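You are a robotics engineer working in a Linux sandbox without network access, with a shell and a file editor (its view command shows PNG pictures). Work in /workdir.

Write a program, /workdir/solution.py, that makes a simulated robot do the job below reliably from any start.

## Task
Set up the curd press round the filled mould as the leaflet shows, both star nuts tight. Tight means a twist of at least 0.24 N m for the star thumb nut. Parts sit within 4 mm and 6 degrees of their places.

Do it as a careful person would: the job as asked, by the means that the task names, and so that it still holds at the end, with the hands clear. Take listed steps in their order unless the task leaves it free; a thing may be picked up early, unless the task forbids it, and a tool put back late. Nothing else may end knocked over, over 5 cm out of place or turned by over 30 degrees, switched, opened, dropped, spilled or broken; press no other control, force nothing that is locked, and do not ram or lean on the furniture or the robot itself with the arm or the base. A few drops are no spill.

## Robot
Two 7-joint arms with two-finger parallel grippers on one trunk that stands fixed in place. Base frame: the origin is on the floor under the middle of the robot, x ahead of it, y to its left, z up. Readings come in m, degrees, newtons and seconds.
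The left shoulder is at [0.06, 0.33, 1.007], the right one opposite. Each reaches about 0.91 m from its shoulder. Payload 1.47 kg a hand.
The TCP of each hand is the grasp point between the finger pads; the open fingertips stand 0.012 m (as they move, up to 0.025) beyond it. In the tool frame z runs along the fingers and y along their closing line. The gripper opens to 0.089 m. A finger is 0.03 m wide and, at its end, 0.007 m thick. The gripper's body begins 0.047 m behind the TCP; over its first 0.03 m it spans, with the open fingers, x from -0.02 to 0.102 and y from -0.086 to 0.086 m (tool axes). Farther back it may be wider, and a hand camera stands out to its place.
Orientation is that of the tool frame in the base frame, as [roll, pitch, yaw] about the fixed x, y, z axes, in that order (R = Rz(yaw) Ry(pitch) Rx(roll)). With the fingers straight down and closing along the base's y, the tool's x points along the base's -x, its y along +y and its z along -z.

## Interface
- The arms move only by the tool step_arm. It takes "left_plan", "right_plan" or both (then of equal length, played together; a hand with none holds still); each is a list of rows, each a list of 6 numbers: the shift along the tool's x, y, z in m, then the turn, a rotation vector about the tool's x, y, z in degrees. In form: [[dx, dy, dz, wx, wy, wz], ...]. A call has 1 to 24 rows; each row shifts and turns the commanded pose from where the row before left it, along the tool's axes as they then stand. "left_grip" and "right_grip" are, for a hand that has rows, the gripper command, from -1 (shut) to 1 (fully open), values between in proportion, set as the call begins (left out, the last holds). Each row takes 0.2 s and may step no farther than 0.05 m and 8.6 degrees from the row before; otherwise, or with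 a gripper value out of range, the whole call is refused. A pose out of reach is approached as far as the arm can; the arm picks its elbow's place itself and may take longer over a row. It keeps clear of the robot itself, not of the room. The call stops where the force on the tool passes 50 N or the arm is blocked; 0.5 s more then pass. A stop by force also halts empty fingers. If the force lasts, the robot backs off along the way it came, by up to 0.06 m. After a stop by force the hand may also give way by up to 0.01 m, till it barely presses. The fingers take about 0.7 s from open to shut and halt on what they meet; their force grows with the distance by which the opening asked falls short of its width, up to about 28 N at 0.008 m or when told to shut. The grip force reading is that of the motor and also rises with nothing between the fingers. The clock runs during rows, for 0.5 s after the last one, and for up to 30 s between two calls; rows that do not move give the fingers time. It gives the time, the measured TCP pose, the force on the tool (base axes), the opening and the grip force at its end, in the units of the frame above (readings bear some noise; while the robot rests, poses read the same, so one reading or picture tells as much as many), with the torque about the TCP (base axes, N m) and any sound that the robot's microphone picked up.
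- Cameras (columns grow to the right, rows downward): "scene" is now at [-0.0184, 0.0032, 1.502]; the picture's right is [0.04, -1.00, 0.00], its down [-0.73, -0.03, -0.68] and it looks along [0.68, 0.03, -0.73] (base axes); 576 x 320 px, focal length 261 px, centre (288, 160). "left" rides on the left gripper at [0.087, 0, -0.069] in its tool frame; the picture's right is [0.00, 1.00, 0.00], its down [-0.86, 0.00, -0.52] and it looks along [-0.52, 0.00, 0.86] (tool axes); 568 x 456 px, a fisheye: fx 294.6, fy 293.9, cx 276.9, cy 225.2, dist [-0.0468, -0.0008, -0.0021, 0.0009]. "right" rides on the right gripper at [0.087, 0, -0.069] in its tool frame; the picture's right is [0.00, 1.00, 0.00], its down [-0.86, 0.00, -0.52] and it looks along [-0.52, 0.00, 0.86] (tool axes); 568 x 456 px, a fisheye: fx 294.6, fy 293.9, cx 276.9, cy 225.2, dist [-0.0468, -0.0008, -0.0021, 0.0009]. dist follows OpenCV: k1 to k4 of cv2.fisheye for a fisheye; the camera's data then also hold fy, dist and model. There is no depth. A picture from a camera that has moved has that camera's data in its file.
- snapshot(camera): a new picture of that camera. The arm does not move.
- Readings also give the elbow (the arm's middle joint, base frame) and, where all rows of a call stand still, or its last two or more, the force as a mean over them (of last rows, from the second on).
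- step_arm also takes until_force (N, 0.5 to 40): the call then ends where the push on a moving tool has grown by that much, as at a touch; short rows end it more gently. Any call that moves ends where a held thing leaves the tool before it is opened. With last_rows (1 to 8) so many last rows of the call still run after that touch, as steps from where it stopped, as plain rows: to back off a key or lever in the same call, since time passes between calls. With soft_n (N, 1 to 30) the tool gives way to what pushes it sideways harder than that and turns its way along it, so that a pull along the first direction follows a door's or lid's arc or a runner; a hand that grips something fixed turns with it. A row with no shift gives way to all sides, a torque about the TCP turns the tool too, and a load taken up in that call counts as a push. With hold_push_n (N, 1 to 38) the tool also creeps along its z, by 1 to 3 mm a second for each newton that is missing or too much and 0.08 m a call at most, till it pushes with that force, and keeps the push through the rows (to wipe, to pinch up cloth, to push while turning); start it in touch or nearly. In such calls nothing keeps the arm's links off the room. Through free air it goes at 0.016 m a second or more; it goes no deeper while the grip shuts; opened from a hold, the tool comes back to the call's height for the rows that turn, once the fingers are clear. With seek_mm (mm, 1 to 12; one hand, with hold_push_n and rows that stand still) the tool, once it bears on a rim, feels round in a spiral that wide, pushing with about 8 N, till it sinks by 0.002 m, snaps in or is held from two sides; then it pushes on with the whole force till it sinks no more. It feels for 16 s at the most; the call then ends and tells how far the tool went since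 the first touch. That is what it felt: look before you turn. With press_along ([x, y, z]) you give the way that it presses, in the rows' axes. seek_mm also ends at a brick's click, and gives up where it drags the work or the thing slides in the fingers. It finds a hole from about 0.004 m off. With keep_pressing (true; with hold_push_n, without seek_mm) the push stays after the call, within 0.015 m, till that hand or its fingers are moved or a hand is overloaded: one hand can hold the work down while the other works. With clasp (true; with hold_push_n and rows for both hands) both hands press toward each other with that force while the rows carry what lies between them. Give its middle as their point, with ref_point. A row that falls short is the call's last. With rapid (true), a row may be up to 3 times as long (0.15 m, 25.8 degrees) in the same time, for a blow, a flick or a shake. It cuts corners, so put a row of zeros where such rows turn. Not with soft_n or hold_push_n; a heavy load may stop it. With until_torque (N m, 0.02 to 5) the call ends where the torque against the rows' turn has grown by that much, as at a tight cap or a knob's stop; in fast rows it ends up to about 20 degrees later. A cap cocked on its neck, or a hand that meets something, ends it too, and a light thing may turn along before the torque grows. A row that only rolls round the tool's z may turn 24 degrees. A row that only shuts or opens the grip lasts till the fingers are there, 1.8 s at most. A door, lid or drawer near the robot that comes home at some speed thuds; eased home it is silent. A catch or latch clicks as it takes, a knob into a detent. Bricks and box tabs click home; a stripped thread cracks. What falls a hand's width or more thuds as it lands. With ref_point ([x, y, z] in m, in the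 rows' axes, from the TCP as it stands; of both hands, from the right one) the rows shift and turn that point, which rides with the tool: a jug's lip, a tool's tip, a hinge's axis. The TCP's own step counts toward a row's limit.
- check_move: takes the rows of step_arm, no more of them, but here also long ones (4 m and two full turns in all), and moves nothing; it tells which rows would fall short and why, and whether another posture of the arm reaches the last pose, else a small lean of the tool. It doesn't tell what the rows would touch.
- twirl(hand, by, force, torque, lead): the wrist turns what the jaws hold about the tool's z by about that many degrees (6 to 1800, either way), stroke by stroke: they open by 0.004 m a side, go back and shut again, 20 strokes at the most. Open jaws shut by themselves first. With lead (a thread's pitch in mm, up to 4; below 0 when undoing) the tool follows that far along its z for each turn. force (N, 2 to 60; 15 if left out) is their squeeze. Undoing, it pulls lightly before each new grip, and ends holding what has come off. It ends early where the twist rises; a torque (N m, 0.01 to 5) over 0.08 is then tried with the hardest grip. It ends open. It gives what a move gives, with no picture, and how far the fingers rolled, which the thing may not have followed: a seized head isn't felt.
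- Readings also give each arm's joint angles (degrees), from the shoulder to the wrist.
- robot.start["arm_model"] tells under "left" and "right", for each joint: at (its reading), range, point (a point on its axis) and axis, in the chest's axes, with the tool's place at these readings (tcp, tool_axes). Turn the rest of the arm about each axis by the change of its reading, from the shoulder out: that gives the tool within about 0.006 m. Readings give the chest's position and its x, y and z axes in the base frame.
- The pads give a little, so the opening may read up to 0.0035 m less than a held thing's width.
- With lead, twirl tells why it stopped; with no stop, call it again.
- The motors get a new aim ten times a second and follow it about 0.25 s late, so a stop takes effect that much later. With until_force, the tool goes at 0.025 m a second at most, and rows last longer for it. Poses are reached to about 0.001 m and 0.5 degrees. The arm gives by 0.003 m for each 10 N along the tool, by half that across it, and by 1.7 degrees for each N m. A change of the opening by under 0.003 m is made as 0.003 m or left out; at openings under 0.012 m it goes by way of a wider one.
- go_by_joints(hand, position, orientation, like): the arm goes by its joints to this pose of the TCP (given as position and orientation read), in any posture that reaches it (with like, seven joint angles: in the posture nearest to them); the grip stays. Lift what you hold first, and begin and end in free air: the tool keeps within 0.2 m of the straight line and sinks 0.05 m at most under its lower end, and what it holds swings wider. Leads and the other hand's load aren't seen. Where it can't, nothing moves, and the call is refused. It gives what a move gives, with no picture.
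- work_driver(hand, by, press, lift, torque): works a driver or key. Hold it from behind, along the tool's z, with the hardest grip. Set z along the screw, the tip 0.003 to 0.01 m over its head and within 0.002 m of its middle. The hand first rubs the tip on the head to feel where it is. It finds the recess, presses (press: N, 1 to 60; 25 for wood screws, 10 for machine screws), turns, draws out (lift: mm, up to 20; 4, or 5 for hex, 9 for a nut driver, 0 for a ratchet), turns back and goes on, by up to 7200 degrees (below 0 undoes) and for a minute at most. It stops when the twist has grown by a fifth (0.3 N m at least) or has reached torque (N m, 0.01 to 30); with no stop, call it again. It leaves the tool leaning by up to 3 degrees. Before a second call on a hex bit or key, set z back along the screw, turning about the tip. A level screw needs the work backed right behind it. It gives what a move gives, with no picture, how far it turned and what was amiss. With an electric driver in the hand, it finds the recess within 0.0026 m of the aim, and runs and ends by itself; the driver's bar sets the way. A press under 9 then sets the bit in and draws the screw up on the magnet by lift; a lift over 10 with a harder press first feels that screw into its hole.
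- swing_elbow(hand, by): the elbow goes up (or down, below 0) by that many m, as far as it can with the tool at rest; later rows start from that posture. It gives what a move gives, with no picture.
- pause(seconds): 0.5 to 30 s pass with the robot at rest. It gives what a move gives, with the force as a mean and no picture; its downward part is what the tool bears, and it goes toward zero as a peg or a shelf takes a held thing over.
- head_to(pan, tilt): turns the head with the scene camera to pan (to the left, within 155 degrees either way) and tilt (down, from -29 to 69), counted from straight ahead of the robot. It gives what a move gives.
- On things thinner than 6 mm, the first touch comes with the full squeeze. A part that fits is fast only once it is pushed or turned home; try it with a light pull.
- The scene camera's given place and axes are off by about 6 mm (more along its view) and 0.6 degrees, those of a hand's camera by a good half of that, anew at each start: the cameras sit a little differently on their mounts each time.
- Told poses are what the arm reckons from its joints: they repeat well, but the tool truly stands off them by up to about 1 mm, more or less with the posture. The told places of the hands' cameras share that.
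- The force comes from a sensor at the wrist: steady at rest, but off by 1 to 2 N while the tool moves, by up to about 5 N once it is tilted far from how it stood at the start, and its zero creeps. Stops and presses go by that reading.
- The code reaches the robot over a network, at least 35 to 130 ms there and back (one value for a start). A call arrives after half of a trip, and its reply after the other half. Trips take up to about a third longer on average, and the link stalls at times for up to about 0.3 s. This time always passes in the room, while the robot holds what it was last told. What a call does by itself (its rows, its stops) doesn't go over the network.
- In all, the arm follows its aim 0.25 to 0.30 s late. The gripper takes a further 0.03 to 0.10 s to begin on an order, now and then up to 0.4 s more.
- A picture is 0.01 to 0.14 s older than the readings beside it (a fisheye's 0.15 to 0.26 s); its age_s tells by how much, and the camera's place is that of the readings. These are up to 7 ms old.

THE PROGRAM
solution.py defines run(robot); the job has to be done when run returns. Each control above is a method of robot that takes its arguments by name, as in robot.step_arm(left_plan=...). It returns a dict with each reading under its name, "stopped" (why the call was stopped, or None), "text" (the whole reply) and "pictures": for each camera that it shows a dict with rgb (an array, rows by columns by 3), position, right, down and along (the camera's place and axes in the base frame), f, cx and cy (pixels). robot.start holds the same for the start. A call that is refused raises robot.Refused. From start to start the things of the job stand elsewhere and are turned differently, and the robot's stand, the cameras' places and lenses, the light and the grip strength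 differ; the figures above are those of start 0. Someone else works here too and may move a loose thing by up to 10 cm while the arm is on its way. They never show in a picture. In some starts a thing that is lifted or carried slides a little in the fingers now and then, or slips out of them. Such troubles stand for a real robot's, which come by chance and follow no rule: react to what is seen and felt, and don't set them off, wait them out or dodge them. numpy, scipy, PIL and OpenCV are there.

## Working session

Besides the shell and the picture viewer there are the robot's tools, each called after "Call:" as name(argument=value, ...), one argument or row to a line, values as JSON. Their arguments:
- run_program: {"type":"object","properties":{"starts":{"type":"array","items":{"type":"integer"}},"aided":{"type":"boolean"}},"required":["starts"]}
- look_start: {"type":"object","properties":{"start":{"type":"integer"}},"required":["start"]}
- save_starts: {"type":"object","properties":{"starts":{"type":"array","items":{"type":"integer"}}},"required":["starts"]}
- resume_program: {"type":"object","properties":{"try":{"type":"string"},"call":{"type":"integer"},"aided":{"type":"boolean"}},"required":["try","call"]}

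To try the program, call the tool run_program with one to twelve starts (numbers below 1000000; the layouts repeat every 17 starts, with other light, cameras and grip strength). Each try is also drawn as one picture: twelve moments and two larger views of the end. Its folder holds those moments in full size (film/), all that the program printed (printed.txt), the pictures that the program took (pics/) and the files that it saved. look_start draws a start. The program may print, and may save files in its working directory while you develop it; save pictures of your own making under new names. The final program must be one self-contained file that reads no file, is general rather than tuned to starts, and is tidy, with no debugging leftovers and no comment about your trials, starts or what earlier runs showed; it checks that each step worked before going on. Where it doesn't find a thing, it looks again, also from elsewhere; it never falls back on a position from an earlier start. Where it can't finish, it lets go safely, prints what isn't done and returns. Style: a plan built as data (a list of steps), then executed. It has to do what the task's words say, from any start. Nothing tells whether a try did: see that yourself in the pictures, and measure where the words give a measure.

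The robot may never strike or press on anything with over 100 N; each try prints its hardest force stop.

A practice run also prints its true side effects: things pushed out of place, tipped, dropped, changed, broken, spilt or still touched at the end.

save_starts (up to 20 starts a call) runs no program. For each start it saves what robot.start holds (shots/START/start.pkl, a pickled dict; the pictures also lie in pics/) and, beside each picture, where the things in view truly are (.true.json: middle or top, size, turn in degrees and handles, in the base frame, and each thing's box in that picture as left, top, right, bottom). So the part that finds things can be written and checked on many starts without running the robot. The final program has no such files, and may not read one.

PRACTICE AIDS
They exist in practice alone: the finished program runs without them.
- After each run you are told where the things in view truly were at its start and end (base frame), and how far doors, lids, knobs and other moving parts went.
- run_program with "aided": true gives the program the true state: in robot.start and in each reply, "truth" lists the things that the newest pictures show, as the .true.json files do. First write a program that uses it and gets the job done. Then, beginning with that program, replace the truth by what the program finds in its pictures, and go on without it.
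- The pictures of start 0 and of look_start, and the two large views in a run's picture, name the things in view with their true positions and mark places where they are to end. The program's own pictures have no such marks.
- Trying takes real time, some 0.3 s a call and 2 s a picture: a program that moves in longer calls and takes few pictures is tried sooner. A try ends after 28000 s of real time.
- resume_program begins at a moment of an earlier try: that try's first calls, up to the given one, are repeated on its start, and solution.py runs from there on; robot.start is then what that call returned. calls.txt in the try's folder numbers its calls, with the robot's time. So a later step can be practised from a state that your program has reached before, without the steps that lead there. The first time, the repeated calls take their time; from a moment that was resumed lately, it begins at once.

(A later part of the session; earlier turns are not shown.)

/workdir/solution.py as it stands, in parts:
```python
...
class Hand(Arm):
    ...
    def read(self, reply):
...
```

Call:
run_program(
  starts=[105,111,114,123,130,135,128,131,120,125,127,129],
  aided=true,
)

```text
start 105: the program ran to its end; ended at 1383 s after 863 calls; force stops 0; side effects: none; picture: runs/026_start105/film.png
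truly, at the start (base frame, m): press base middle [0.719, -0.045, 0.854], turned -114.0 degrees; whey tray middle [0.597, 0.343, 0.769], turned 2.0 degrees; draining stand middle [0.774, 0.381, 0.771], turned -12.0 degrees; cheese mould middle [0.678, 0.169, 0.793], turned -1.0 degrees; follower disc middle [0.72, -0.305, 0.778], turned -90.0 degrees; pressure block middle [0.606, -0.431, 0.777], turned 144.0 degrees; cross bar middle [0.665, -0.228, 0.782], turned 0.0 degrees; brass collar middle [0.545, -0.164, 0.768], turned -98.0 degrees; brass collar middle [0.545, -0.311, 0.768], turned -134.0 degrees; star thumb nut middle [0.63, -0.3, 0.77], turned -90.0 degrees; star thumb nut middle [0.741, -0.395, 0.77], turned 28.0 degrees
truly, at the end (base frame, m): press base middle [0.72, -0.046, 0.854], turned -112.0 degrees; whey tray middle [0.722, -0.046, 0.797], turned -112.0 degrees; draining stand middle [0.722, -0.048, 0.803], turned -58.0 degrees; cheese mould middle [0.723, -0.048, 0.833], turned -13.0 degrees; follower disc middle [0.721, -0.048, 0.86], turned -62.0 degrees; pressure block middle [0.721, -0.047, 0.874], turned -139.0 degrees; cross bar middle [0.72, -0.046, 0.904], turned 69.0 degrees; star thumb nut middle [0.757, 0.047, 0.936], turned -102.0 degrees; star thumb nut middle [0.683, -0.139, 0.936], turned -143.0 degrees
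The press is set up and both nuts are tight.

start 111: the program ran to its end; ended at 1309 s after 802 calls; force stops 0; side effects: none; picture: runs/026_start111/film.png
truly, at the start (base frame, m): press base middle [0.67, -0.081, 0.854], turned -14.0 degrees; whey tray middle [0.575, 0.183, 0.769], turned -1.0 degrees; draining stand middle [0.728, 0.21, 0.772], turned 5.0 degrees; cheese mould middle [0.75, 0.098, 0.793], turned -90.0 degrees; follower disc middle [0.72, -0.405, 0.778], turned -90.0 degrees; pressure block middle [0.67, -0.554, 0.771], turned 172.0 degrees; cross bar middle [0.665, -0.328, 0.782], turned 0.0 degrees; brass collar middle [0.61, -0.247, 0.768], turned -105.0 degrees; brass collar middle [0.55, -0.392, 0.768], turned 2.0 degrees; star thumb nut middle [0.597, -0.456, 0.77], turned 117.0 degrees; star thumb nut middle [0.744, -0.481, 0.77], turned -152.0 degrees; dairy board middle [0.7, -0.12, 0.761], turned -90.0 degrees
truly, at the end (base frame, m): press base middle [0.67, -0.084, 0.854], turned -15.0 degrees; whey tray middle [0.671, -0.085, 0.797], turned -14.0 degrees; draining stand middle [0.67, -0.084, 0.803], turned -38.0 degrees; cheese mould middle [0.669, -0.084, 0.833], turned -104.0 degrees; follower disc middle [0.669, -0.083, 0.86], turned -64.0 degrees; cross bar middle [0.67, -0.083, 0.904], turned -14.0 degrees; brass collar middle [0.573, -0.059, 0.92], turned -93.0 degrees; brass collar middle [0.767, -0.109, 0.92], turned 42.0 degrees; star thumb nut middle [0.573, -0.059, 0.936], turned 58.0 degrees; star thumb nut middle [0.767, -0.109, 0.936], turned 49.0 degrees
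truly, parts that move: cherry stoner plunger slides from 0 (shut) to 34 (open) mm: -0 at the start, -0 to -0 on the way, -0 at the end; nutcracker lever turns from -95 (shut) to 0 (open) degrees: -95 at the start, -95 to -95 on the way, -95 at the end
The press is set up and both nuts are tight.

start 114: the program ran to its end; ended at 1470 s after 835 calls; force stops 0; side effects: none; picture: runs/026_start114/film.png
truly, at the start (base frame, m): press base middle [0.617, -0.061, 0.854], turned -97.0 degrees; whey tray middle [0.605, 0.225, 0.769], turned -90.0 degrees; draining stand middle [0.73, 0.384, 0.77], turned 176.0 degrees; cheese mould middle [0.717, 0.144, 0.793], turned 27.0 degrees; follower disc middle [0.72, -0.305, 0.778], turned -90.0 degrees; pressure block middle [0.734, -0.395, 0.782], turned 118.0 degrees; cross bar middle [0.665, -0.228, 0.782], turned 0.0 degrees; brass collar middle [0.563, -0.428, 0.759], turned 179.0 degrees; brass collar middle [0.564, -0.371, 0.768], turned -91.0 degrees; star thumb nut middle [0.63, -0.3, 0.77], turned -90.0 degrees; star thumb nut middle [0.591, -0.358, 0.77], turned -177.0 degrees; dairy board middle [0.7, -0.02, 0.761], turned -90.0 degrees
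truly, at the end (base frame, m): press base middle [0.622, -0.059, 0.854], turned -99.0 degrees; whey tray middle [0.623, -0.059, 0.797], turned -99.0 degrees; draining stand middle [0.622, -0.059, 0.803], turned 132.0 degrees; cheese mould middle [0.622, -0.06, 0.833], turned 5.0 degrees; follower disc middle [0.622, -0.059, 0.86], turned -70.0 degrees; pressure block middle [0.622, -0.059, 0.874], turned 148.0 degrees; cross bar middle [0.622, -0.058, 0.904], turned 81.0 degrees; brass collar middle [0.606, -0.157, 0.92], turned -150.0 degrees; brass collar middle [0.638, 0.04, 0.92], turned -62.0 degrees; star thumb nut middle [0.638, 0.04, 0.936], turned -120.0 degrees; star thumb nut middle [0.605, -0.157, 0.936], turned 24.0 degrees
truly, parts that move: nutcracker lever turns from -95 (shut) to 0 (open) degrees: -95 at the start, -95 to -95 on the way, -95 at the end
Trying again: the nut is no longer where it was.
Trying again: the nut is no longer where it was.
The press is set up and both nuts are tight.

start 123: the program ran to its end; ended at 1408 s after 852 calls; force stops 0; side effects: none; picture: runs/026_start123/film.png
truly, at the start (base frame, m): press base middle [0.688, 0.053, 0.854], turned -1.0 degrees; whey tray middle [0.583, 0.238, 0.769], turned 83.0 degrees; draining stand middle [0.735, 0.32, 0.772], turned -90.0 degrees; cheese mould middle [0.75, 0.198, 0.793], turned -90.0 degrees; follower disc middle [0.72, -0.305, 0.778], turned -90.0 degrees; pressure block middle [0.736, -0.383, 0.782], turned -69.0 degrees; cross bar middle [0.665, -0.228, 0.782], turned 0.0 degrees; brass collar middle [0.543, -0.172, 0.768], turned 38.0 degrees; brass collar middle [0.588, -0.167, 0.768], turned -123.0 degrees; star thumb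 nut middle [0.654, -0.406, 0.77], turned 64.0 degrees; star thumb nut middle [0.593, -0.402, 0.77], turned 101.0 degrees
truly, at the end (base frame, m): press base middle [0.688, 0.052, 0.854], turned -2.0 degrees; whey tray middle [0.687, 0.052, 0.797], turned -1.0 degrees; draining stand middle [0.688, 0.051, 0.803], turned -122.0 degrees; cheese mould middle [0.689, 0.051, 0.833], turned -102.0 degrees; follower disc middle [0.688, 0.052, 0.86], turned -62.0 degrees; pressure block middle [0.688, 0.052, 0.874], turned -31.0 degrees; cross bar middle [0.688, 0.053, 0.904], turned -2.0 degrees; star thumb nut middle [0.788, 0.049, 0.936], turned 43.0 degrees; star thumb nut middle [0.588, 0.055, 0.936], turned -61.0 degrees
truly, parts that move: nutcracker lever turns from -95 (shut) to 0 (open) degrees: -95 at the start, -95 to -95 on the way, -95 at the end
The press is set up and both nuts are tight.

start 130: the program ran to its end; ended at 1610 s after 938 calls; force stops 0; side effects: none; picture: runs/026_start130/film.png
truly, at the start (base frame, m): press base middle [0.64, -0.053, 0.854], turned -95.0 degrees; whey tray middle [0.605, 0.175, 0.769], turned -90.0 degrees; draining stand middle [0.718, 0.289, 0.772], turned -179.0 degrees; cheese mould middle [0.75, 0.148, 0.793], turned -90.0 degrees; follower disc middle [0.72, -0.355, 0.778], turned -90.0 degrees; pressure block middle [0.761, -0.508, 0.771], turned -178.0 degrees; cross bar middle [0.665, -0.278, 0.782], turned 0.0 degrees; brass collar middle [0.572, -0.228, 0.768], turned -29.0 degrees; brass collar middle [0.667, -0.22, 0.768], turned -120.0 degrees; star thumb nut middle [0.625, -0.416, 0.77], turned -1.0 degrees; star thumb nut middle [0.628, -0.476, 0.761],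 turned -60.0 degrees
truly, at the end (base frame, m): press base middle [0.639, -0.056, 0.854], turned -95.0 degrees; whey tray middle [0.638, -0.056, 0.797], turned -94.0 degrees; draining stand middle [0.639, -0.057, 0.803], turned 153.0 degrees; cheese mould middle [0.639, -0.056, 0.833], turned -103.0 degrees; follower disc middle [0.64, -0.055, 0.86], turned -65.0 degrees; pressure block middle [0.641, -0.055, 0.874], turned -103.0 degrees; cross bar middle [0.639, -0.055, 0.904], turned 86.0 degrees; brass collar middle [0.631, -0.154, 0.92], turned -31.0 degrees; brass collar middle [0.647, 0.045, 0.92], turned -111.0 degrees; star thumb nut middle [0.647, 0.044, 0.936], turned -13.0 degrees; star thumb nut middle [0.631, -0.155, 0.936], turned 81.0 degrees
truly, parts that move: cherry stoner plunger slides from 0 (shut) to 34 (open) mm: -0 at the start, -0 to -0 on the way, -0 at the end; nutcracker lever turns from -95 (shut) to 0 (open) degrees: -95 at the start, -95 to -95 on the way, -95 at the end
Trying again: the tray is no longer where it was.
Trying again: the mould slipped out of the fingers.
Trying again: the collar slipped out of the fingers.
The press is set up and both nuts are tight.

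start 135: the program ran to its end; ended at 1472 s after 898 calls; force stops 0; side effects: none; picture: runs/026_start135/film.png
truly, at the start (base frame, m): press base middle [0.733, -0.1, 0.854], turned -90.0 degrees; whey tray middle [0.605, 0.125, 0.769], turned -90.0 degrees; draining stand middle [0.717, 0.231, 0.772], turned -1.0 degrees; cheese mould middle [0.709, 0.082, 0.793], turned 93.0 degrees; follower disc middle [0.72, -0.405, 0.778], turned -90.0 degrees; pressure block middle [0.714, -0.492, 0.782], turned -40.0 degrees; cross bar middle [0.665, -0.328, 0.782], turned 0.0 degrees; brass collar middle [0.551, -0.497, 0.768], turned -130.0 degrees; brass collar middle [0.612, -0.259, 0.768], turned -125.0 degrees; star thumb nut middle [0.778, -0.462, 0.77], turned 173.0 degrees; star thumb nut middle [0.568, -0.434, 0.77], turned 73.0 degrees
truly, at the end (base frame, m): press base middle [0.729, -0.101, 0.854], turned -90.0 degrees; whey tray middle [0.729, -0.1, 0.797], turned -90.0 degrees; draining stand middle [0.729, -0.102, 0.803], turned -52.0 degrees; cheese mould middle [0.73, -0.101, 0.833], turned 72.0 degrees; follower disc middle [0.729, -0.1, 0.86], turned -60.0 degrees; pressure block middle [0.73, -0.099, 0.874], turned -11.0 degrees; cross bar middle [0.729, -0.1, 0.904], turned -90.0 degrees; brass collar middle [0.729, -0.2, 0.92], turned -99.0 degrees; brass collar middle [0.729, 0.0, 0.92], turned -120.0 degrees; star thumb nut middle [0.728, -0.201, 0.936], turned 30.0 degrees; star thumb nut middle [0.729, -0.001, 0.936], turned 30.0 degrees
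truly, parts that move: cherry stoner plunger slides from 0 (shut) to 34 (open) mm: -0 at the start, -0 to -0 on the way, -0 at the end; nutcracker lever turns from -95 (shut) to 0 (open) degrees: -95 at the start, -95 to -95 on the way, -95 at the end
Trying again: the collar slipped out of the fingers.
The press is set up and both nuts are tight.

start 128: the program ran to its end; ended at 1299 s after 819 calls; force stops 0; side effects: none; picture: runs/026_start128/film.png
truly, at the start (base frame, m): press base middle [0.67, -0.081, 0.854], turned -14.0 degrees; whey tray middle [0.575, 0.183, 0.769], turned -1.0 degrees; draining stand middle [0.728, 0.21, 0.772], turned 5.0 degrees; cheese mould middle [0.75, 0.098, 0.793], turned -90.0 degrees; follower disc middle [0.72, -0.405, 0.778], turned -90.0 degrees; pressure block middle [0.67, -0.554, 0.771], turned 172.0 degrees; cross bar middle [0.665, -0.328, 0.782], turned 0.0 degrees; brass collar middle [0.61, -0.247, 0.768], turned -105.0 degrees; brass collar middle [0.55, -0.392, 0.768], turned 2.0 degrees; star thumb nut middle [0.597, -0.456, 0.77], turned 117.0 degrees; star thumb nut middle [0.744, -0.481, 0.77], turned -152.0 degrees; dairy board middle [0.7, -0.12, 0.761], turned -90.0 degrees
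truly, at the end (base frame, m): press base middle [0.67, -0.085, 0.854], turned -15.0 degrees; whey tray middle [0.67, -0.085, 0.797], turned -15.0 degrees; draining stand middle [0.669, -0.085, 0.803], turned -18.0 degrees; cheese mould middle [0.669, -0.086, 0.833], turned -105.0 degrees; follower disc middle [0.669, -0.085, 0.86], turned -64.0 degrees; pressure block middle [0.668, -0.085, 0.874], turned 41.0 degrees; cross bar middle [0.67, -0.084, 0.904], turned -15.0 degrees; brass collar middle [0.573, -0.059, 0.92], turned -90.0 degrees; brass collar middle [0.766, -0.11, 0.92], turned 53.0 degrees; star thumb nut middle [0.574, -0.059, 0.936], turned 55.0 degrees; star thumb nut middle [0.767, -0.111, 0.936], turned 55.0 degrees
truly, parts that move: cherry stoner plunger slides from 0 (shut) to 34 (open) mm: -0 at the start, -0 to -0 on the way, -0 at the end; nutcracker lever turns from -95 (shut) to 0 (open) degrees: -95 at the start, -95 to -95 on the way, -95 at the end
Trying again: the collar is no longer where it was.
The press is set up and both nuts are tight.

start 131: the program ran to its end; ended at 1434 s after 793 calls; force stops 0; side effects: none; picture: runs/026_start131/film.png
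truly, at the start (base frame, m): press base middle [0.617, -0.061, 0.854], turned -97.0 degrees; whey tray middle [0.605, 0.225, 0.769], turned -90.0 degrees; draining stand middle [0.73, 0.384, 0.77], turned 176.0 degrees; cheese mould middle [0.717, 0.144, 0.793], turned 27.0 degrees; follower disc middle [0.72, -0.305, 0.778], turned -90.0 degrees; pressure block middle [0.734, -0.395, 0.782], turned 118.0 degrees; cross bar middle [0.665, -0.228, 0.782], turned 0.0 degrees; brass collar middle [0.563, -0.428, 0.759], turned 179.0 degrees; brass collar middle [0.564, -0.371, 0.768], turned -91.0 degrees; star thumb nut middle [0.63, -0.3, 0.77], turned -90.0 degrees; star thumb nut middle [0.591, -0.358, 0.77], turned -177.0 degrees; dairy board middle [0.7, -0.02, 0.761], turned -90.0 degrees
truly, at the end (base frame, m): press base middle [0.618, -0.061, 0.854], turned -97.0 degrees; whey tray middle [0.619, -0.061, 0.797], turned -97.0 degrees; draining stand middle [0.619, -0.061, 0.803], turned 134.0 degrees; cheese mould middle [0.618, -0.061, 0.833], turned 10.0 degrees; follower disc middle [0.618, -0.062, 0.86], turned -68.0 degrees; pressure block middle [0.618, -0.061, 0.874], turned 150.0 degrees; cross bar middle [0.618, -0.061, 0.904], turned 83.0 degrees; brass collar middle [0.605, -0.16, 0.92], turned -153.0 degrees; brass collar middle [0.63, 0.038, 0.92], turned -72.0 degrees; star thumb nut middle [0.63, 0.038, 0.936], turned -124.0 degrees; star thumb nut middle [0.605, -0.161, 0.936], turned 32.0 degrees
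truly, parts that move: nutcracker lever turns from -95 (shut) to 0 (open) degrees: -95 at the start, -95 to -95 on the way, -95 at the end
Trying again: the collar is no longer where it was.
The press is set up and both nuts are tight.

start 120: the program ran to its end; ended at 1460 s after 954 calls; force stops 0; side effects: none; picture: runs/026_start120/film.png
truly, at the start (base frame, m): press base middle [0.721, -0.108, 0.854], turned 162.0 degrees; whey tray middle [0.655, 0.125, 0.769], turned -90.0 degrees; draining stand middle [0.671, 0.267, 0.772], turned 170.0 degrees; cheese mould middle [0.761, 0.099, 0.793], turned -76.0 degrees; follower disc middle [0.77, -0.405, 0.778], turned -90.0 degrees; pressure block middle [0.794, -0.501, 0.782], turned 26.0 degrees; cross bar middle [0.715, -0.328, 0.782], turned 0.0 degrees; brass collar middle [0.615, -0.4, 0.768], turned -90.0 degrees; brass collar middle [0.59, -0.445, 0.768], turned 37.0 degrees; star thumb nut middle [0.68, -0.4, 0.77], turned -90.0 degrees; star thumb nut middle [0.64, -0.493, 0.77], turned 167.0 degrees
truly, at the end (base frame, m): press base middle [0.72, -0.107, 0.854], turned 162.0 degrees; whey tray middle [0.721, -0.106, 0.797], turned 162.0 degrees; draining stand middle [0.722, -0.105, 0.803], turned 168.0 degrees; cheese mould middle [0.722, -0.105, 0.833], turned -106.0 degrees; follower disc middle [0.722, -0.105, 0.86], turned -69.0 degrees; pressure block middle [0.722, -0.106, 0.874], turned 57.0 degrees; cross bar middle [0.721, -0.108, 0.904], turned -18.0 degrees; brass collar middle [0.626, -0.076, 0.92], turned -69.0 degrees; brass collar middle [0.816, -0.138, 0.92], turned 92.0 degrees; star thumb nut middle [0.625, -0.076, 0.936], turned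 -174.0 degrees; star thumb nut middle [0.816, -0.138, 0.936], turned 78.0 degrees
truly, parts that move: nutcracker lever turns from -95 (shut) to 0 (open) degrees: -95 at the start, -95 to -95 on the way, -95 at the end; cherry stoner plunger slides from 0 (shut) to 34 (open) mm: -0 at the start, -0 to -0 on the way, -0 at the end
Trying again: the mould slipped out of the fingers.
The press is set up and both nuts are tight.

start 125: the program ran to its end; ended at 1386 s after 889 calls; force stops 0; side effects: none; picture: runs/026_start125/film.png
truly, at the start (base frame, m): press base middle [0.672, 0.036, 0.854], turned 17.0 degrees; whey tray middle [0.605, 0.275, 0.769], turned -90.0 degrees; draining stand middle [0.735, 0.37, 0.772], turned -90.0 degrees; cheese mould middle [0.729, 0.222, 0.793], turned 45.0 degrees; follower disc middle [0.72, -0.255, 0.778], turned -90.0 degrees; pressure block middle [0.781, -0.345, 0.782], turned -158.0 degrees; cross bar middle [0.665, -0.178, 0.782], turned 0.0 degrees; brass collar middle [0.541, -0.364, 0.768], turned 85.0 degrees; brass collar middle [0.565, -0.32, 0.768], turned -90.0 degrees; star thumb nut middle [0.679, -0.342, 0.77], turned -51.0 degrees; star thumb nut middle [0.62, -0.377, 0.761], turned -22.0 degrees
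truly, at the end (base frame, m): press base middle [0.672, 0.036, 0.854], turned 17.0 degrees; whey tray middle [0.671, 0.035, 0.797], turned -163.0 degrees; draining stand middle [0.672, 0.035, 0.803], turned -122.0 degrees; cheese mould middle [0.673, 0.035, 0.833], turned 32.0 degrees; follower disc middle [0.673, 0.037, 0.86], turned -63.0 degrees; pressure block middle [0.673, 0.037, 0.874], turned -121.0 degrees; cross bar middle [0.672, 0.037, 0.904], turned 17.0 degrees; star thumb nut middle [0.767, 0.066, 0.936], turned -60.0 degrees; star thumb nut middle [0.576, 0.007, 0.936], turned 105.0 degrees
truly, parts that move: nutcracker lever turns from -95 (shut) to 0 (open) degrees: -95 at the start, -95 to -95 on the way, -95 at the end; cherry stoner plunger slides from 0 (shut) to 34 (open) mm: -0 at the start, -0 to -0 on the way, -0 at the end
Trying again: the tray slipped out of the fingers.
The press is set up and both nuts are tight.

start 127: the program ran to its end; ended at 1435 s after 892 calls; force stops 0; side effects: none; picture: runs/026_start127/film.png
truly, at the start (base frame, m): press base middle [0.7, -0.071, 0.854], turned -2.0 degrees; whey tray middle [0.59, 0.249, 0.769], turned -88.0 degrees; draining stand middle [0.577, 0.101, 0.772], turned -159.0 degrees; cheese mould middle [0.75, 0.198, 0.793], turned -90.0 degrees; follower disc middle [0.72, -0.305, 0.778], turned -90.0 degrees; pressure block middle [0.78, -0.386, 0.782], turned 3.0 degrees; cross bar middle [0.665, -0.228, 0.782], turned 0.0 degrees; brass collar middle [0.548, -0.187, 0.768], turned -14.0 degrees; brass collar middle [0.546, -0.368, 0.768], turned -11.0 degrees; star thumb nut middle [0.605, -0.316, 0.77], turned 114.0 degrees; star thumb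 nut middle [0.587, -0.381, 0.77], turned 39.0 degrees; dairy board middle [0.7, -0.02, 0.761], turned -90.0 degrees
truly, at the end (base frame, m): press base middle [0.698, -0.071, 0.854], turned -1.0 degrees; whey tray middle [0.697, -0.072, 0.797], turned 179.0 degrees; draining stand middle [0.698, -0.071, 0.803], turned -169.0 degrees; cheese mould middle [0.7, -0.072, 0.833], turned -115.0 degrees; follower disc middle [0.7, -0.071, 0.86], turned -67.0 degrees; pressure block middle [0.701, -0.072, 0.874], turned 30.0 degrees; cross bar middle [0.698, -0.071, 0.904], turned -1.0 degrees; brass collar middle [0.597, -0.07, 0.92], turned 6.0 degrees; brass collar middle [0.798, -0.072, 0.92], turned 46.0 degrees; star thumb nut middle [0.598, -0.07, 0.936], turned 29.0 degrees; star thumb nut middle [0.798, -0.073, 0.936], turned -52.0 degrees
The press is set up and both nuts are tight.

start 129: the program ran to its end; ended at 1480 s after 904 calls; force stops 0; side effects: none; picture: runs/026_start129/film.png
truly, at the start (base frame, m): press base middle [0.733, 0.0, 0.854], turned -90.0 degrees; whey tray middle [0.591, 0.252, 0.769], turned 91.0 degrees; draining stand middle [0.563, 0.103, 0.772], turned 7.0 degrees; cheese mould middle [0.723, 0.304, 0.793], turned -29.0 degrees; follower disc middle [0.72, -0.305, 0.778], turned -90.0 degrees; pressure block middle [0.602, -0.39, 0.782], turned -1.0 degrees; cross bar middle [0.665, -0.228, 0.782], turned 0.0 degrees; brass collar middle [0.551, -0.106, 0.768], turned -80.0 degrees; brass collar middle [0.582, -0.171, 0.768], turned 163.0 degrees; star thumb nut middle [0.769, -0.381, 0.77], turned 60.0 degrees; star thumb nut middle [0.594, -0.311, 0.77], turned 172.0 degrees; dairy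 board middle [0.7, -0.02, 0.761], turned -90.0 degrees
truly, at the end (base frame, m): press base middle [0.73, 0.0, 0.854], turned -89.0 degrees; whey tray middle [0.73, 0.001, 0.797], turned 91.0 degrees; draining stand middle [0.731, 0.001, 0.803], turned 3.0 degrees; cheese mould middle [0.731, 0.0, 0.833], turned -49.0 degrees; follower disc middle [0.73, 0.001, 0.86], turned -69.0 degrees; pressure block middle [0.73, 0.001, 0.874], turned 10.0 degrees; cross bar middle [0.731, 0.001, 0.904], turned -89.0 degrees; brass collar middle [0.732, -0.099, 0.92], turned 137.0 degrees; star thumb nut middle [0.731, -0.1, 0.936], turned -88.0 degrees; star thumb nut middle [0.73, 0.1, 0.936], turned 115.0 degrees
truly, parts that move: nutcracker lever turns from -95 (shut) to 0 (open) degrees: -95 at the start, -95 to -95 on the way, -95 at the end
The press is set up and both nuts are tight.
```

```bash
cd /workdir && ls && rm -rf bak/src_026 && cp -r src bak/src_026 && wc -l src/*.py && cat src/*.py > solution.py && python -c "
import ast,sys
src=open('solution.py').read()
ast.parse(src)
ns={}
exec(compile(src,'solution.py','exec'),ns)
print('ok', 'run' in ns)
" && grep -n -i -E "dbg|debug|truth|start[0-9]|trial|open\(|pickle" solution.py
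```

```text
bak
build.sh
cal
cam0.py
col.pkl
dbg.py
dev.py
e1.py
ed.py
h.py
ho.py
kin.py
lg
lib0.py
lib1.py
mont.py
o1.txt
o2.txt
pics
plot.py
q.py
q2.py
q3.py
runs
short.py
shots
solution.py
src
start0
sv.py
t.py
t2.py
truth.py
v
x.py
  114 src/a_geometry.py
  212 src/b_shapes.py
  311 src/c_vision.py
  237 src/d_scene.py
  272 src/e_planning.py
  146 src/f_hands.py
  490 src/g_job.py
 1782 total
ok True
535:        trial = Part(part.kind, turned(part.pose, vector, part.middle))
538:            points, tangents = view.outline(trial, [other for other in others if other is not part])
544:            best = total.max() / length, shifted(trial.pose, shifts[total.argmax()])
576:        trial = Part(part.kind, shifted(turned(part.pose, swing * closing + sags * sag, pads), -UP * drop))
577:        start, turns = trial.middle, spins(trial) if part.kind == "nut" else [0 * UP]
578:        sweep(trial, [view], others, reach, turns, axes.T[:2] * [[1], [0.4]], stride=1)
579:        fit([trial], [view], others, IN_HAND, axes=axes)
580:        change = (norm(trial.middle - start) + drop / 3) / 0.0005 + 1.2 * angle_between(trial.pose[:3, 2], part.pose[:3, 2])
581:        fits.append((match(trial, [view], others)[0] - 0.012 * change, trial.pose))
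778:        trials = []
781:                trial = Part(guess.kind, turned(guess.pose, tilt * toward(way), guess.middle))
782:                trial.pose = shifted(trial.pose, -UP * self.hovering(trial))
783:                trials.append((sweep(trial, views, others, 0.005 + guess.shape.bound / 3, spins(trial)[::2], stride=2), trial))
784:        return [trial for _, trial in sorted(trials, key=lambda find: -find[0])[:12]]
786:    def refine(self, trial, views, others, reach):
788:        sweep(trial, views, others, reach, spins(trial))
789:        fit([trial], views, others, FREE if len(views) > 1 and trial.kind not in FLOORS else LEVEL)
790:        ends = trial.pose, trial.pose @ trial.shape.flip
791:        if trial.shape.reversible:
792:            trial.pose = max(ends, key=lambda end: end[2, 2])
793:        elif trial.kind == "block":
794:            trial.pose = max(ends, key=lambda end: mouth_evidence(end, views, [other for other in others if other is not trial]))
795:        standing = Part(trial.kind, upright(trial.middle - UP * trial.shape.height / 2, bearing(trial.pose[:3, 0])))
796:        lean = np.abs(carry(standing.pose, trial.shape.points) - carry(trial.pose, trial.shape.points))[:, 2].max()
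798:        if lean < 0.002 + trial.shape.radius / 30 and abs(gap) < 0.004:
799:            trial.pose = shifted(standing.pose, -UP * gap)
800:            fit([trial], views, others, LEVEL, (3, 2, 2))
802:    def weigh(self, trial, views, others):
804:        like, evidence = likeness(trial, views, others)
805:        evidence *= max(0.7, 1 - (self.hovering(trial) / 0.008) ** 2)
806:        evidence *= np.interp(trial.tilt, (0, 5, 110, 140), (1.05, 1, 1, 0.85))
807:        return Find(trial.pose, like, evidence)
814:            trial = Part(part.kind, start)
815:            shown = facing(trial, views)
816:            if shown and not trial.collides(others):
817:                colour = colour_shares(trial, shown, others).sum() / len(shown)
818:                self.refine(trial, shown, others, 0.008 + part.shape.height / 10)
819:                spots.append((colour, start, shown, [self.weigh(trial, shown, others)]))
826:                    for trial in self.attitudes(guess, shown, others):
827:                        self.refine(trial, shown, others, 0.004)
828:                        finds.append(self.weigh(trial, shown, others))
860:            trial, shown = Part(base.kind, base.pose), facing(base, views)
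863:                    sweep(trial, shown, self.press[1:], reach, np.outer(np.linspace(-widest, widest, 17), UP))
864:                    self.move_press(trial.pose)
1636:        trials = [Part(part.kind, shifted(part.pose, UP * rise)) for rise in rises]
1637:        for trial in trials:
1638:            sweep(trial, views, others, 0.005, spins(part))
1639:            fit([trial], views, others, FREE)
1640:        part.pose = max(trials, key=lambda trial: likeness(trial, views, others)[0]).pose
```

```bash
cd /workdir && sed -n 1,420p solution.py
```

```text
"""Sets up the curd press round the filled mould and tightens both star nuts.

The parts are found by fitting their outlines to the hand cameras' pictures. For each part a grasp
is sought that reaches, and keeps clear of everything, both where it lies and where it goes.
Lengths are in m and angles in degrees; a pose is a 4 x 4 matrix in the base frame.
"""
import collections
import contextlib
import copy
import itertools
from dataclasses import dataclass, replace
from functools import cached_property

import cv2
import numpy as np
from scipy.sparse.csgraph import dijkstra
from scipy.spatial.transform import Rotation

# ---------------------------------------------------------------- geometry

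UP = np.array([0.0, 0.0, 1.0])
norm = np.linalg.norm


class Trouble(Exception):
    """A move or a look did not work out; the step may be tried again."""


def turn(vector):
    return Rotation.from_rotvec(np.array(vector, float), degrees=True).as_matrix()


def turn_of(matrix):
    return Rotation.from_matrix(matrix[..., :3, :3]).as_rotvec(degrees=True)


def wrap(angle):
    return (angle + 180) % 360 - 180


def toward(angle):
    angle = np.radians(angle)
    return np.stack([np.cos(angle), np.sin(angle), 0 * angle], -1)


def spiral(index):
    """Level shifts that spread evenly outward from zero, about two units apart."""
    return np.sqrt(index)[..., None] * toward(137.5 * index)


def bearing(vector):
    return np.degrees(np.arctan2(vector[..., 1], vector[..., 0]))


def angle_between(a, b):
    return np.degrees(np.arctan2(norm(np.cross(a, b), axis=-1), (a * b).sum(-1)))


def across(vector, axis):
    """The direction of the part of a vector that is square to a unit axis."""
    square = vector - axis * (vector * axis).sum(-1, keepdims=True)
    return square / (norm(square, axis=-1, keepdims=True) + 1e-12)


def pose(position=(0, 0, 0), axes=np.eye(3)):
    position = np.asarray(position, float)
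    result = np.zeros(np.broadcast_shapes(position.shape[:-1], axes.shape[:-2]) + (4, 4))
    result[..., :3, :3], result[..., :3, 3], result[..., 3, 3] = axes, position, 1
    return result


def upright(position, yaw=0.0):
    return pose(position, turn(np.multiply.outer(yaw, UP)))


def shifted(frame, shift):
    return pose(frame[..., :3, 3] + shift, frame[..., :3, :3])


def turned(frame, vector, pivot):
    axes = turn(vector)
    return pose(pivot - axes @ pivot, axes) @ frame


def inverse(frame):
    return np.linalg.inv(frame)


def carry(frame, points):
    """Points given in a frame, in the axes that the frame is given in."""
    points = np.asarray(points, float)
    if points.ndim == 1:
        return frame[..., :3, :3] @ points + frame[..., :3, 3]
    return points @ np.swapaxes(frame[..., :3, :3], -1, -2) + frame[..., None, :3, 3]


def lattice(xs, ys, z):
    return np.stack(np.broadcast_arrays(xs[:, None], ys, z), -1)


def tool_at(station):
    """The tool's pose at a station: x, y, z, the heading of the camera's side, tilt toward it and roll."""
    station = np.asarray(station, float)
    angles = (station[..., 3:] * [1, -1, 1] + [0, 0, 180]).reshape(-1, 3)
    axes = Rotation.from_euler("ZYX", angles, degrees=True).as_matrix()
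    return pose(station[..., :3], axes.reshape(station.shape[:-1] + (3, 3)))


def station_of(tool):
    tilt = np.degrees(np.arcsin(np.clip(tool[..., 2, 0], -1, 1)))
    roll = np.degrees(np.arctan2(-tool[..., 2, 1], -tool[..., 2, 2]))
    return np.concatenate([tool[..., :3, 3], np.stack([bearing(tool[..., :3, 0]), tilt, roll], -1)], -1)


# ---------------------------------------------------------------- shapes

TABLE_TOP = 0.75
BOARD_TOP = 0.761
ROD_OFFSET, ROD_TOP = 0.1, 0.186
FULL_OPENING = 0.089


@dataclass(frozen=True)
class Prism:
    """An upright prism with a rounded rectangle as its section, hollow if it has a wall.

    The letters of edges name those that show in pictures: T and B the outer top and bottom,
    t and b the inner top and bottom, S the sides.
    """
    half_x: float
    half_y: float
    bottom: float
    top: float
    edges: str = "TBS"
    corner: float = 0.0
    wall: float = 1.0
    at: tuple = (0.0, 0.0)
    lobes: float = 0.0
    solid: bool = True

    def outline(self, inset, height):
        """Points round the section at a height, and tangents as long as the points' spacing."""
        corner = max(self.corner - inset, 0)
        half = np.array([self.half_x - inset, self.half_y - inset, 0])
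        points, tangents = [], []
        for side in range(4):
            out, along = toward(90 * side), toward(90 * side + 90)
            straight = abs(half @ along) - corner
            count = int(round(2 * straight / max(0.004, half.max() / 20)))
            steps = straight * (2 * np.arange(count) + 1 - count) / max(count, 1)
            points.append(out * abs(half @ out) + np.outer(steps, along))
            tangents.append(np.tile(along * 2 * straight / max(count, 1), (count, 1)))
            count = 14 if self.lobes else int(np.ceil(min(14, 2 + corner / 0.0028))) * (corner > 0)
            angles = 90 * (side + (np.arange(count) + 0.5) / max(count, 1))
            wave = np.radians(7 * angles)[:, None]
            radius = corner + self.lobes * (np.cos(wave) - 1)
            tangent = radius * toward(angles + 90) - 7 * self.lobes * np.sin(wave) * toward(angles)
            points.append((half - corner) * (out + along) + radius * toward(angles))
            tangents.append(tangent * np.pi / 2 / max(count, 1))
        return np.vstack(points) + [*self.at, height], np.vstack(tangents)


def disc(radius, bottom, top, edges="TBS", **more):
    return Prism(radius, radius, bottom, top, edges, corner=radius, **more)


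def mirrored(x, y):
    return sorted({(i * x, j * y) for i in (-1, 1) for j in (-1, 1)})


class Shape:
    """Prisms in a part's own frame, whose origin is in the middle of its underside.

    It looks the same after a turn by period (0: by any angle). One that tumbles may be met in any
    attitude; one that is reversible serves either way up. Beyond sure_reach, a search in a single
    picture may take one of its edges for another.
    """

    def __init__(self, colour, *prisms, period=0.0, tumbles=False, reversible=False, sure_reach=0.009):
        self.colour, self.prisms, self.period = colour, prisms, period
        self.tumbles, self.reversible, self.sure_reach = tumbles, reversible, sure_reach
        self.height = max(prism.top for prism in prisms)
        outlines = [prism.outline(prism.wall if edge in "tb" else 0, prism.top if edge in "Tt" else prism.bottom)
                    for prism in prisms for edge in prism.edges if edge != "S"]
        self.points, self.tangents = (np.vstack(column) for column in zip(*outlines))
        self.rims = np.vstack([prism.outline(0, height)[0] for prism in prisms for height in (prism.bottom, prism.top)])
        self.radius = norm(self.rims[:, :2], axis=1).max()
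        solids = np.array([[*p.at, p.half_x, p.half_y, p.corner, p.wall, p.bottom, p.top] for p in prisms if p.solid])
        self.at, self.half = solids[:, :2], solids[:, 2:4]
        self.corner, self.wall, self.bottom, self.top = solids[:, 4:].T
        self.bound = np.hypot(self.radius, self.height / 2)
        spread = np.random.default_rng(0).uniform([-1, -1, 0], 1, (9000, 3)) * [self.radius, self.radius, self.height]
        self.core = spread[self.distance(spread) < -0.001][:150]
        self.flip = pose(UP * self.height, turn([180, 0, 0]))

    def section(self, offset, prism=slice(None)):
        """Signed distance from the outside of each prism's section, or of one."""
        corner = self.corner[prism]
        x, y = (np.abs(offset[..., i]) - self.half[prism, i] + corner for i in (0, 1))
        return np.hypot(np.maximum(x, 0), np.maximum(y, 0)) + np.minimum(np.maximum(x, y), 0) - corner

    def distance(self, points):
        sideways = self.section(points[..., None, :2] - self.at)
        sideways = np.maximum(sideways, -sideways - self.wall)
        along = np.maximum(self.bottom - points[..., 2:], points[..., 2:] - self.top)
        outside = np.hypot(np.maximum(sideways, 0), np.maximum(along, 0))
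        return (outside + np.minimum(np.maximum(sideways, along), 0)).min(-1)

    def hides(self, points, eye, slack=0.0003):
        """Which points have some of this shape between them and the eye."""
        ray = eye - points
        rise = np.where(np.abs(ray[:, 2:]) < 1e-9, 1e-9, ray[:, 2:])
        low, high = (self.bottom + slack - points[:, 2:]) / rise, (self.top - slack - points[:, 2:]) / rise
        first, last = np.maximum(np.minimum(low, high), 0), np.minimum(np.maximum(low, high), 1)
        offset, run = points[:, None, :2] - self.at, ray[:, None, :2]
        nearest = -(offset * run / self.half ** 2).sum(-1) / ((run / self.half) ** 2).sum(-1).clip(1e-12)
        a, b, c = (self.section(offset + run * t[..., None]) for t in (first, last, np.clip(nearest, first, last)))
        enters, meets_wall = np.minimum(np.minimum(a, b), c) < -slack, np.maximum(a, b) > slack - self.wall
        return ((first < last) & enters & meets_wall).any(1)

    def edges(self, eye):
        """All edge points and tangents, with the sides of round prisms as seen from the eye."""
        points, tangents = [self.points], [self.tangents]
        for prism in self.prisms:
            offset = eye - [*prism.at, eye[2]]
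            if "S" in prism.edges and prism.corner == prism.half_x and norm(offset) > 1.2 * prism.corner:
                angles = bearing(offset) + np.degrees(np.arccos(prism.corner / norm(offset))) * np.array([-1, 1])
                heights = np.linspace(prism.bottom, prism.top, int(min(20, 3 + (prism.top - prism.bottom) / 0.003)))[1:-1]
                side = prism.corner * toward(angles)[:, None] + [*prism.at, 0] + np.outer(heights, UP)
                points.append(side.reshape(-1, 3))
                tangents.append(np.tile(UP * (heights[0] - prism.bottom), (2 * len(heights), 1)))
        return np.vstack(points), np.vstack(tangents)


SHAPES = {
    "board": Shape("buff", Prism(0.165, 0.395, 0, 0.011, "T"),
                   *[Prism(0.005, 0.026, 0.011, 0.023, "", at=(x, -0.209)) for x in (-0.095, 0.025)],
                   *[disc(0.0035, 0.011, 0.021, "", at=(-0.135, y)) for y in (-0.28, -0.35)], period=180),
    "base": Shape("red wood", Prism(0.1243, 0.0794, 0, 0.028, "T"),
                  *[disc(0.004, 0.028, ROD_TOP, "TS", at=at) for at in mirrored(ROD_OFFSET, 0)],
                  *[disc(0.007, 0.028, 0.034, "T", at=at) for at in mirrored(ROD_OFFSET, 0)],
                  *[disc(0.003, 0.028, 0.036, "T", at=at) for at in mirrored(0.076, 0.035) + mirrored(0.04, 0.066)],
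                  period=180),
    "tray": Shape("white", Prism(0.0696, 0.0596, 0, 0.0152, "Tt", corner=0.005, wall=0.0029),
                  Prism(0.067, 0.057, 0, 0.004, ""),
                  *[disc(0.0025, 0.004, 0.0115, "TBS", at=at) for at in mirrored(0.038, 0.038)], period=180, sure_reach=0.001),
    "stand": Shape("green", disc(0.0493, 0, 0.022, "TBtS", wall=0.0053), disc(0.044, 0, 0.0075, ""),
                   *[disc(radius, 0, 0.0075, "Tt", wall=0.0026, solid=False) for radius in (0.019, 0.029, 0.039)], tumbles=True),
    "mould": Shape("white", disc(0.0425, 0, 0.065, "TBtS", wall=0.003), disc(0.0395, 0, 0.0435, "T")),
    "follower": Shape("blue", disc(0.038, 0, 0.01), disc(0.0107, 0.01, 0.034), tumbles=True),
    "block": Shape("pale wood", disc(0.0206, 0, 0.027, "TBbS", wall=0.0091), disc(0.0206, 0.027, 0.042, "TS"), tumbles=True),
    "mouth": Shape("pale wood", disc(0.0115, 0, 0.003, "B")),
    "bar": Shape("pale wood", Prism(0.12, 0.016, 0, 0.018, "TB"),
                 *[disc(0.0053, 0, 0.018, "T", at=at, solid=False) for at in mirrored(ROD_OFFSET, 0)],
                 period=180, reversible=True),
    "collar": Shape("brass", disc(0.009, 0, 0.014, "TBtbS", wall=0.0042), tumbles=True, reversible=True),
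    "nut": Shape("black", disc(0.009, 0, 0.006, "B"), disc(0.0173, 0.006, 0.018, ""),
                 disc(0.0185, 0.006, 0.018, "TB", lobes=0.0012, solid=False),
                 disc(0.004, 0, 0.018, "TB", solid=False), period=360 / 7, tumbles=True),
}


@dataclass(eq=False)
class Part:
    kind: str
    pose: np.ndarray
    seated: bool = False

    @property
    def shape(self):
        return SHAPES[self.kind]

    @property
    def middle(self):
        return carry(self.pose, UP * self.shape.height / 2)

    @property
    def tilt(self):
        return angle_between(self.pose[:3, 2], UP)

    @property
    def overturned(self):
        return self.tilt > 125 and not self.shape.reversible

    def distance(self, points):
        return self.shape.distance(carry(inverse(self.pose), points))

    def collides(self, others):
        """Whether it takes up much of the same room as one of the others."""
        core = carry(self.pose, self.shape.core)
        return any(norm(other.middle - self.middle) < 1.3 * self.shape.half.min(1).max() if other.kind == self.kind
                   else other.kind != "board" and (other.distance(core) < 0).mean() > 0.25 for other in others)

    def hides(self, points, eye):
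        back = inverse(self.pose)
        return self.shape.hides(carry(back, points), carry(back, eye))


def finger_reach(opening):
    """How far the fingertips stand beyond the TCP."""
    return np.sqrt(0.0567 ** 2 - ((opening - 0.0165) / 2) ** 2) - 0.0313


def finger_balls(opening):
    """The fingers, their links and the gripper's front as balls (x, y, z, radius) in the tool frame."""
    half, tip = opening / 2, finger_reach(opening)
    knuckle = np.array([0, 0.043 + 0.37 * opening, -0.043 - 0.2 * opening - 1.8 * opening ** 2, 0.011])
    root = np.array([0, half + 0.008, tip - 0.05, 0.012])
    side = [(x, half + 0.0035, tip - back, 0.0035) for x in np.linspace(-0.0115, 0.0115, 5) for back in (0.0035, 0.009)]
    side += [(x, half + 0.0035, tip - back, 0.0035) for x in (-0.0115, 0.0115) for back in (0.016, 0.023, 0.03, 0.037)]
    side += [(x, half + 0.0065, tip - back, 0.0065) for x in (-0.004, 0.004) for back in (0.016, 0.025, 0.034)]
    side += [root, (root + knuckle) / 2, knuckle, (0, 0.03, -0.07, 0.023)]
    side += [(x, y, -0.057, 0.01) for x in (-0.013, 0.013) for y in (0.008, 0.024, 0.04)]
    return np.vstack([side, np.array(side) * [1, -1, 1, 1]])


BODY_BALLS = np.array([(0, 0, -0.07, 0.023), (0, 0.022, -0.1, 0.03), (0, -0.022, -0.1, 0.03),
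                       (0, 0.012, -0.135, 0.037), (0, -0.012, -0.135, 0.037), (0, 0, -0.18, 0.042), (0, 0, -0.24, 0.047),
                       (0.089, 0, -0.083, 0.021), (0.066, 0, -0.104, 0.01), (0.048, 0, -0.116, 0.01),
                       *[(-0.043, y, z, 0.015) for y in (-0.011, 0.011) for z in (-0.093, -0.112)]])


def hand_balls(opening):
    return np.vstack([finger_balls(opening), BODY_BALLS])


# ---------------------------------------------------------------- pictures and outline fitting

# Mean and spread of log(red / green), log(green / blue) and log brightness, measured from the board's own.
COLOURS = {
    "buff": [((0, 0, -0.05), (0.04, 0.04, 0.15))],
    "red wood": [((0.22, 0.04, -0.3), (0.11, 0.08, 0.3))],
    "pale wood": [((-0.05, 0.01, 0.3), (0.05, 0.04, 0.12)), ((0.01, 0.11, 0.08), (0.04, 0.05, 0.13)),
                  ((0.11, 0.22, -0.17), (0.05, 0.04, 0.15))],
    "brass": [((0.04, 0.38, -0.2), (0.08, 0.11, 0.3)), ((0.18, 0.68, -0.95), (0.1, 0.18, 0.35))],
    "green": [((-0.35, 0.08, -0.1), (0.09, 0.09, 0.3))],
    "blue": [((-0.47, -0.47, -0.05), (0.13, 0.11, 0.3))],
    "black": [((-0.11, -0.22, -1.1), (0.08, 0.09, 0.35))],
    "white": [((-0.13, -0.21, 0.3), (0.04, 0.07, 0.25))],
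}

CAMERA_PLACE, CAMERA_DIP = (0.087, 0, -0.069), 31

# How far a fit may be expected to shift (x, y, z) and turn (about x, y, z) a part.
LEVEL = (0.01, 0.01, 0, 0, 0, 5)
FREE = (0.01, 0.01, 0.004, 10, 10, 10)
IN_HAND = (0.002, 0.001, 0.0003, 0.7, 1, 0.7)


def shades(rgb):
    red, green, blue = np.moveaxis(np.log(rgb + 8), -1, 0)
    return np.stack([red - green, green - blue, (red + green + blue) / 3], -1)


def sample(image, pixels):
    if not pixels.size:
        return np.zeros(pixels.shape[:-1] + image.shape[2:], image.dtype)
    return cv2.remap(image, pixels.astype(np.float32), None, cv2.INTER_LINEAR, borderMode=cv2.BORDER_REPLICATE)


def contrast(slope):
    return slope ** 2 / (slope ** 2 + 6 ** 2)


def grain_of(image):
    """The edges' strength and doubled direction at each pixel."""
    gx, gy = (cv2.Sobel(image, -1, i, 1 - i) / 8 for i in (1, 0))
    tensor = np.dstack([(gx * gx - gy * gy).sum(2), 2 * (gx * gy).sum(2)])
    size = norm(tensor, axis=2, keepdims=True) + 1e-6
    return tensor / size * contrast(np.sqrt(size))


def screens(part, eye, others):
    """The parts that may stand between an eye and a part."""
    ray = eye - part.middle
    for other in others:
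        offset = other.middle - part.middle
        gap = norm(offset - ray * np.clip(offset @ ray / (ray @ ray), 0, 1))
        if other is not part and gap < part.shape.bound + other.shape.bound:
            yield other


class View:
    """A hand camera's picture, with the camera's pose put right by the correction of its mount."""

    def __init__(self, picture, tool, opening, mount):
        u, _, v = np.linalg.svd(np.array([picture["right"], picture["down"], picture["along"]], float).T)
        self.told, self.tool, self.opening = pose(carry(tool, CAMERA_PLACE), u @ v), tool, opening
        self.camera = self.told @ mount
        self.focal = np.array([picture["f"], picture["fy"]])
        self.centre = np.array([picture["cx"], picture["cy"]])
        self.lens = np.r_[picture["dist"][::-1], 1]
        self.image = cv2.GaussianBlur(picture["rgb"].astype(np.float32), (0, 0), 0.7)
        self.board_shade = None

    @property
    def eye(self):
        return self.camera[:3, 3]

    @cached_property
    def grain(self):
        return grain_of(self.image)

    @cached_property
    def colours(self):
        """For each colour, how likely each pixel is to have it."""
        picture = shades(self.image) - self.board_shade
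        odds = {name: sum(np.exp(-(((picture - mean) / spread) ** 2).sum(2) / 2) / np.sqrt(spread.prod())
                          for mean, spread in np.float32(variants)) for name, variants in COLOURS.items()}
        total = sum(odds.values()) + 1e-4
        return {name: share / total for name, share in odds.items()}

    @cached_property
    def free(self):
        """The pixels that the hand leaves free."""
        rows, columns = np.indices(self.image.shape[:2])
        mask = self.frames(np.dstack([columns, rows])).astype(np.float32)
        balls = finger_balls(self.opening)
        centres = carry(self.tool, balls[:, :3])
        for pixel, size in zip(self.project(centres), (balls[:, 3] + 0.003) / norm(centres - self.eye, axis=1)):
```

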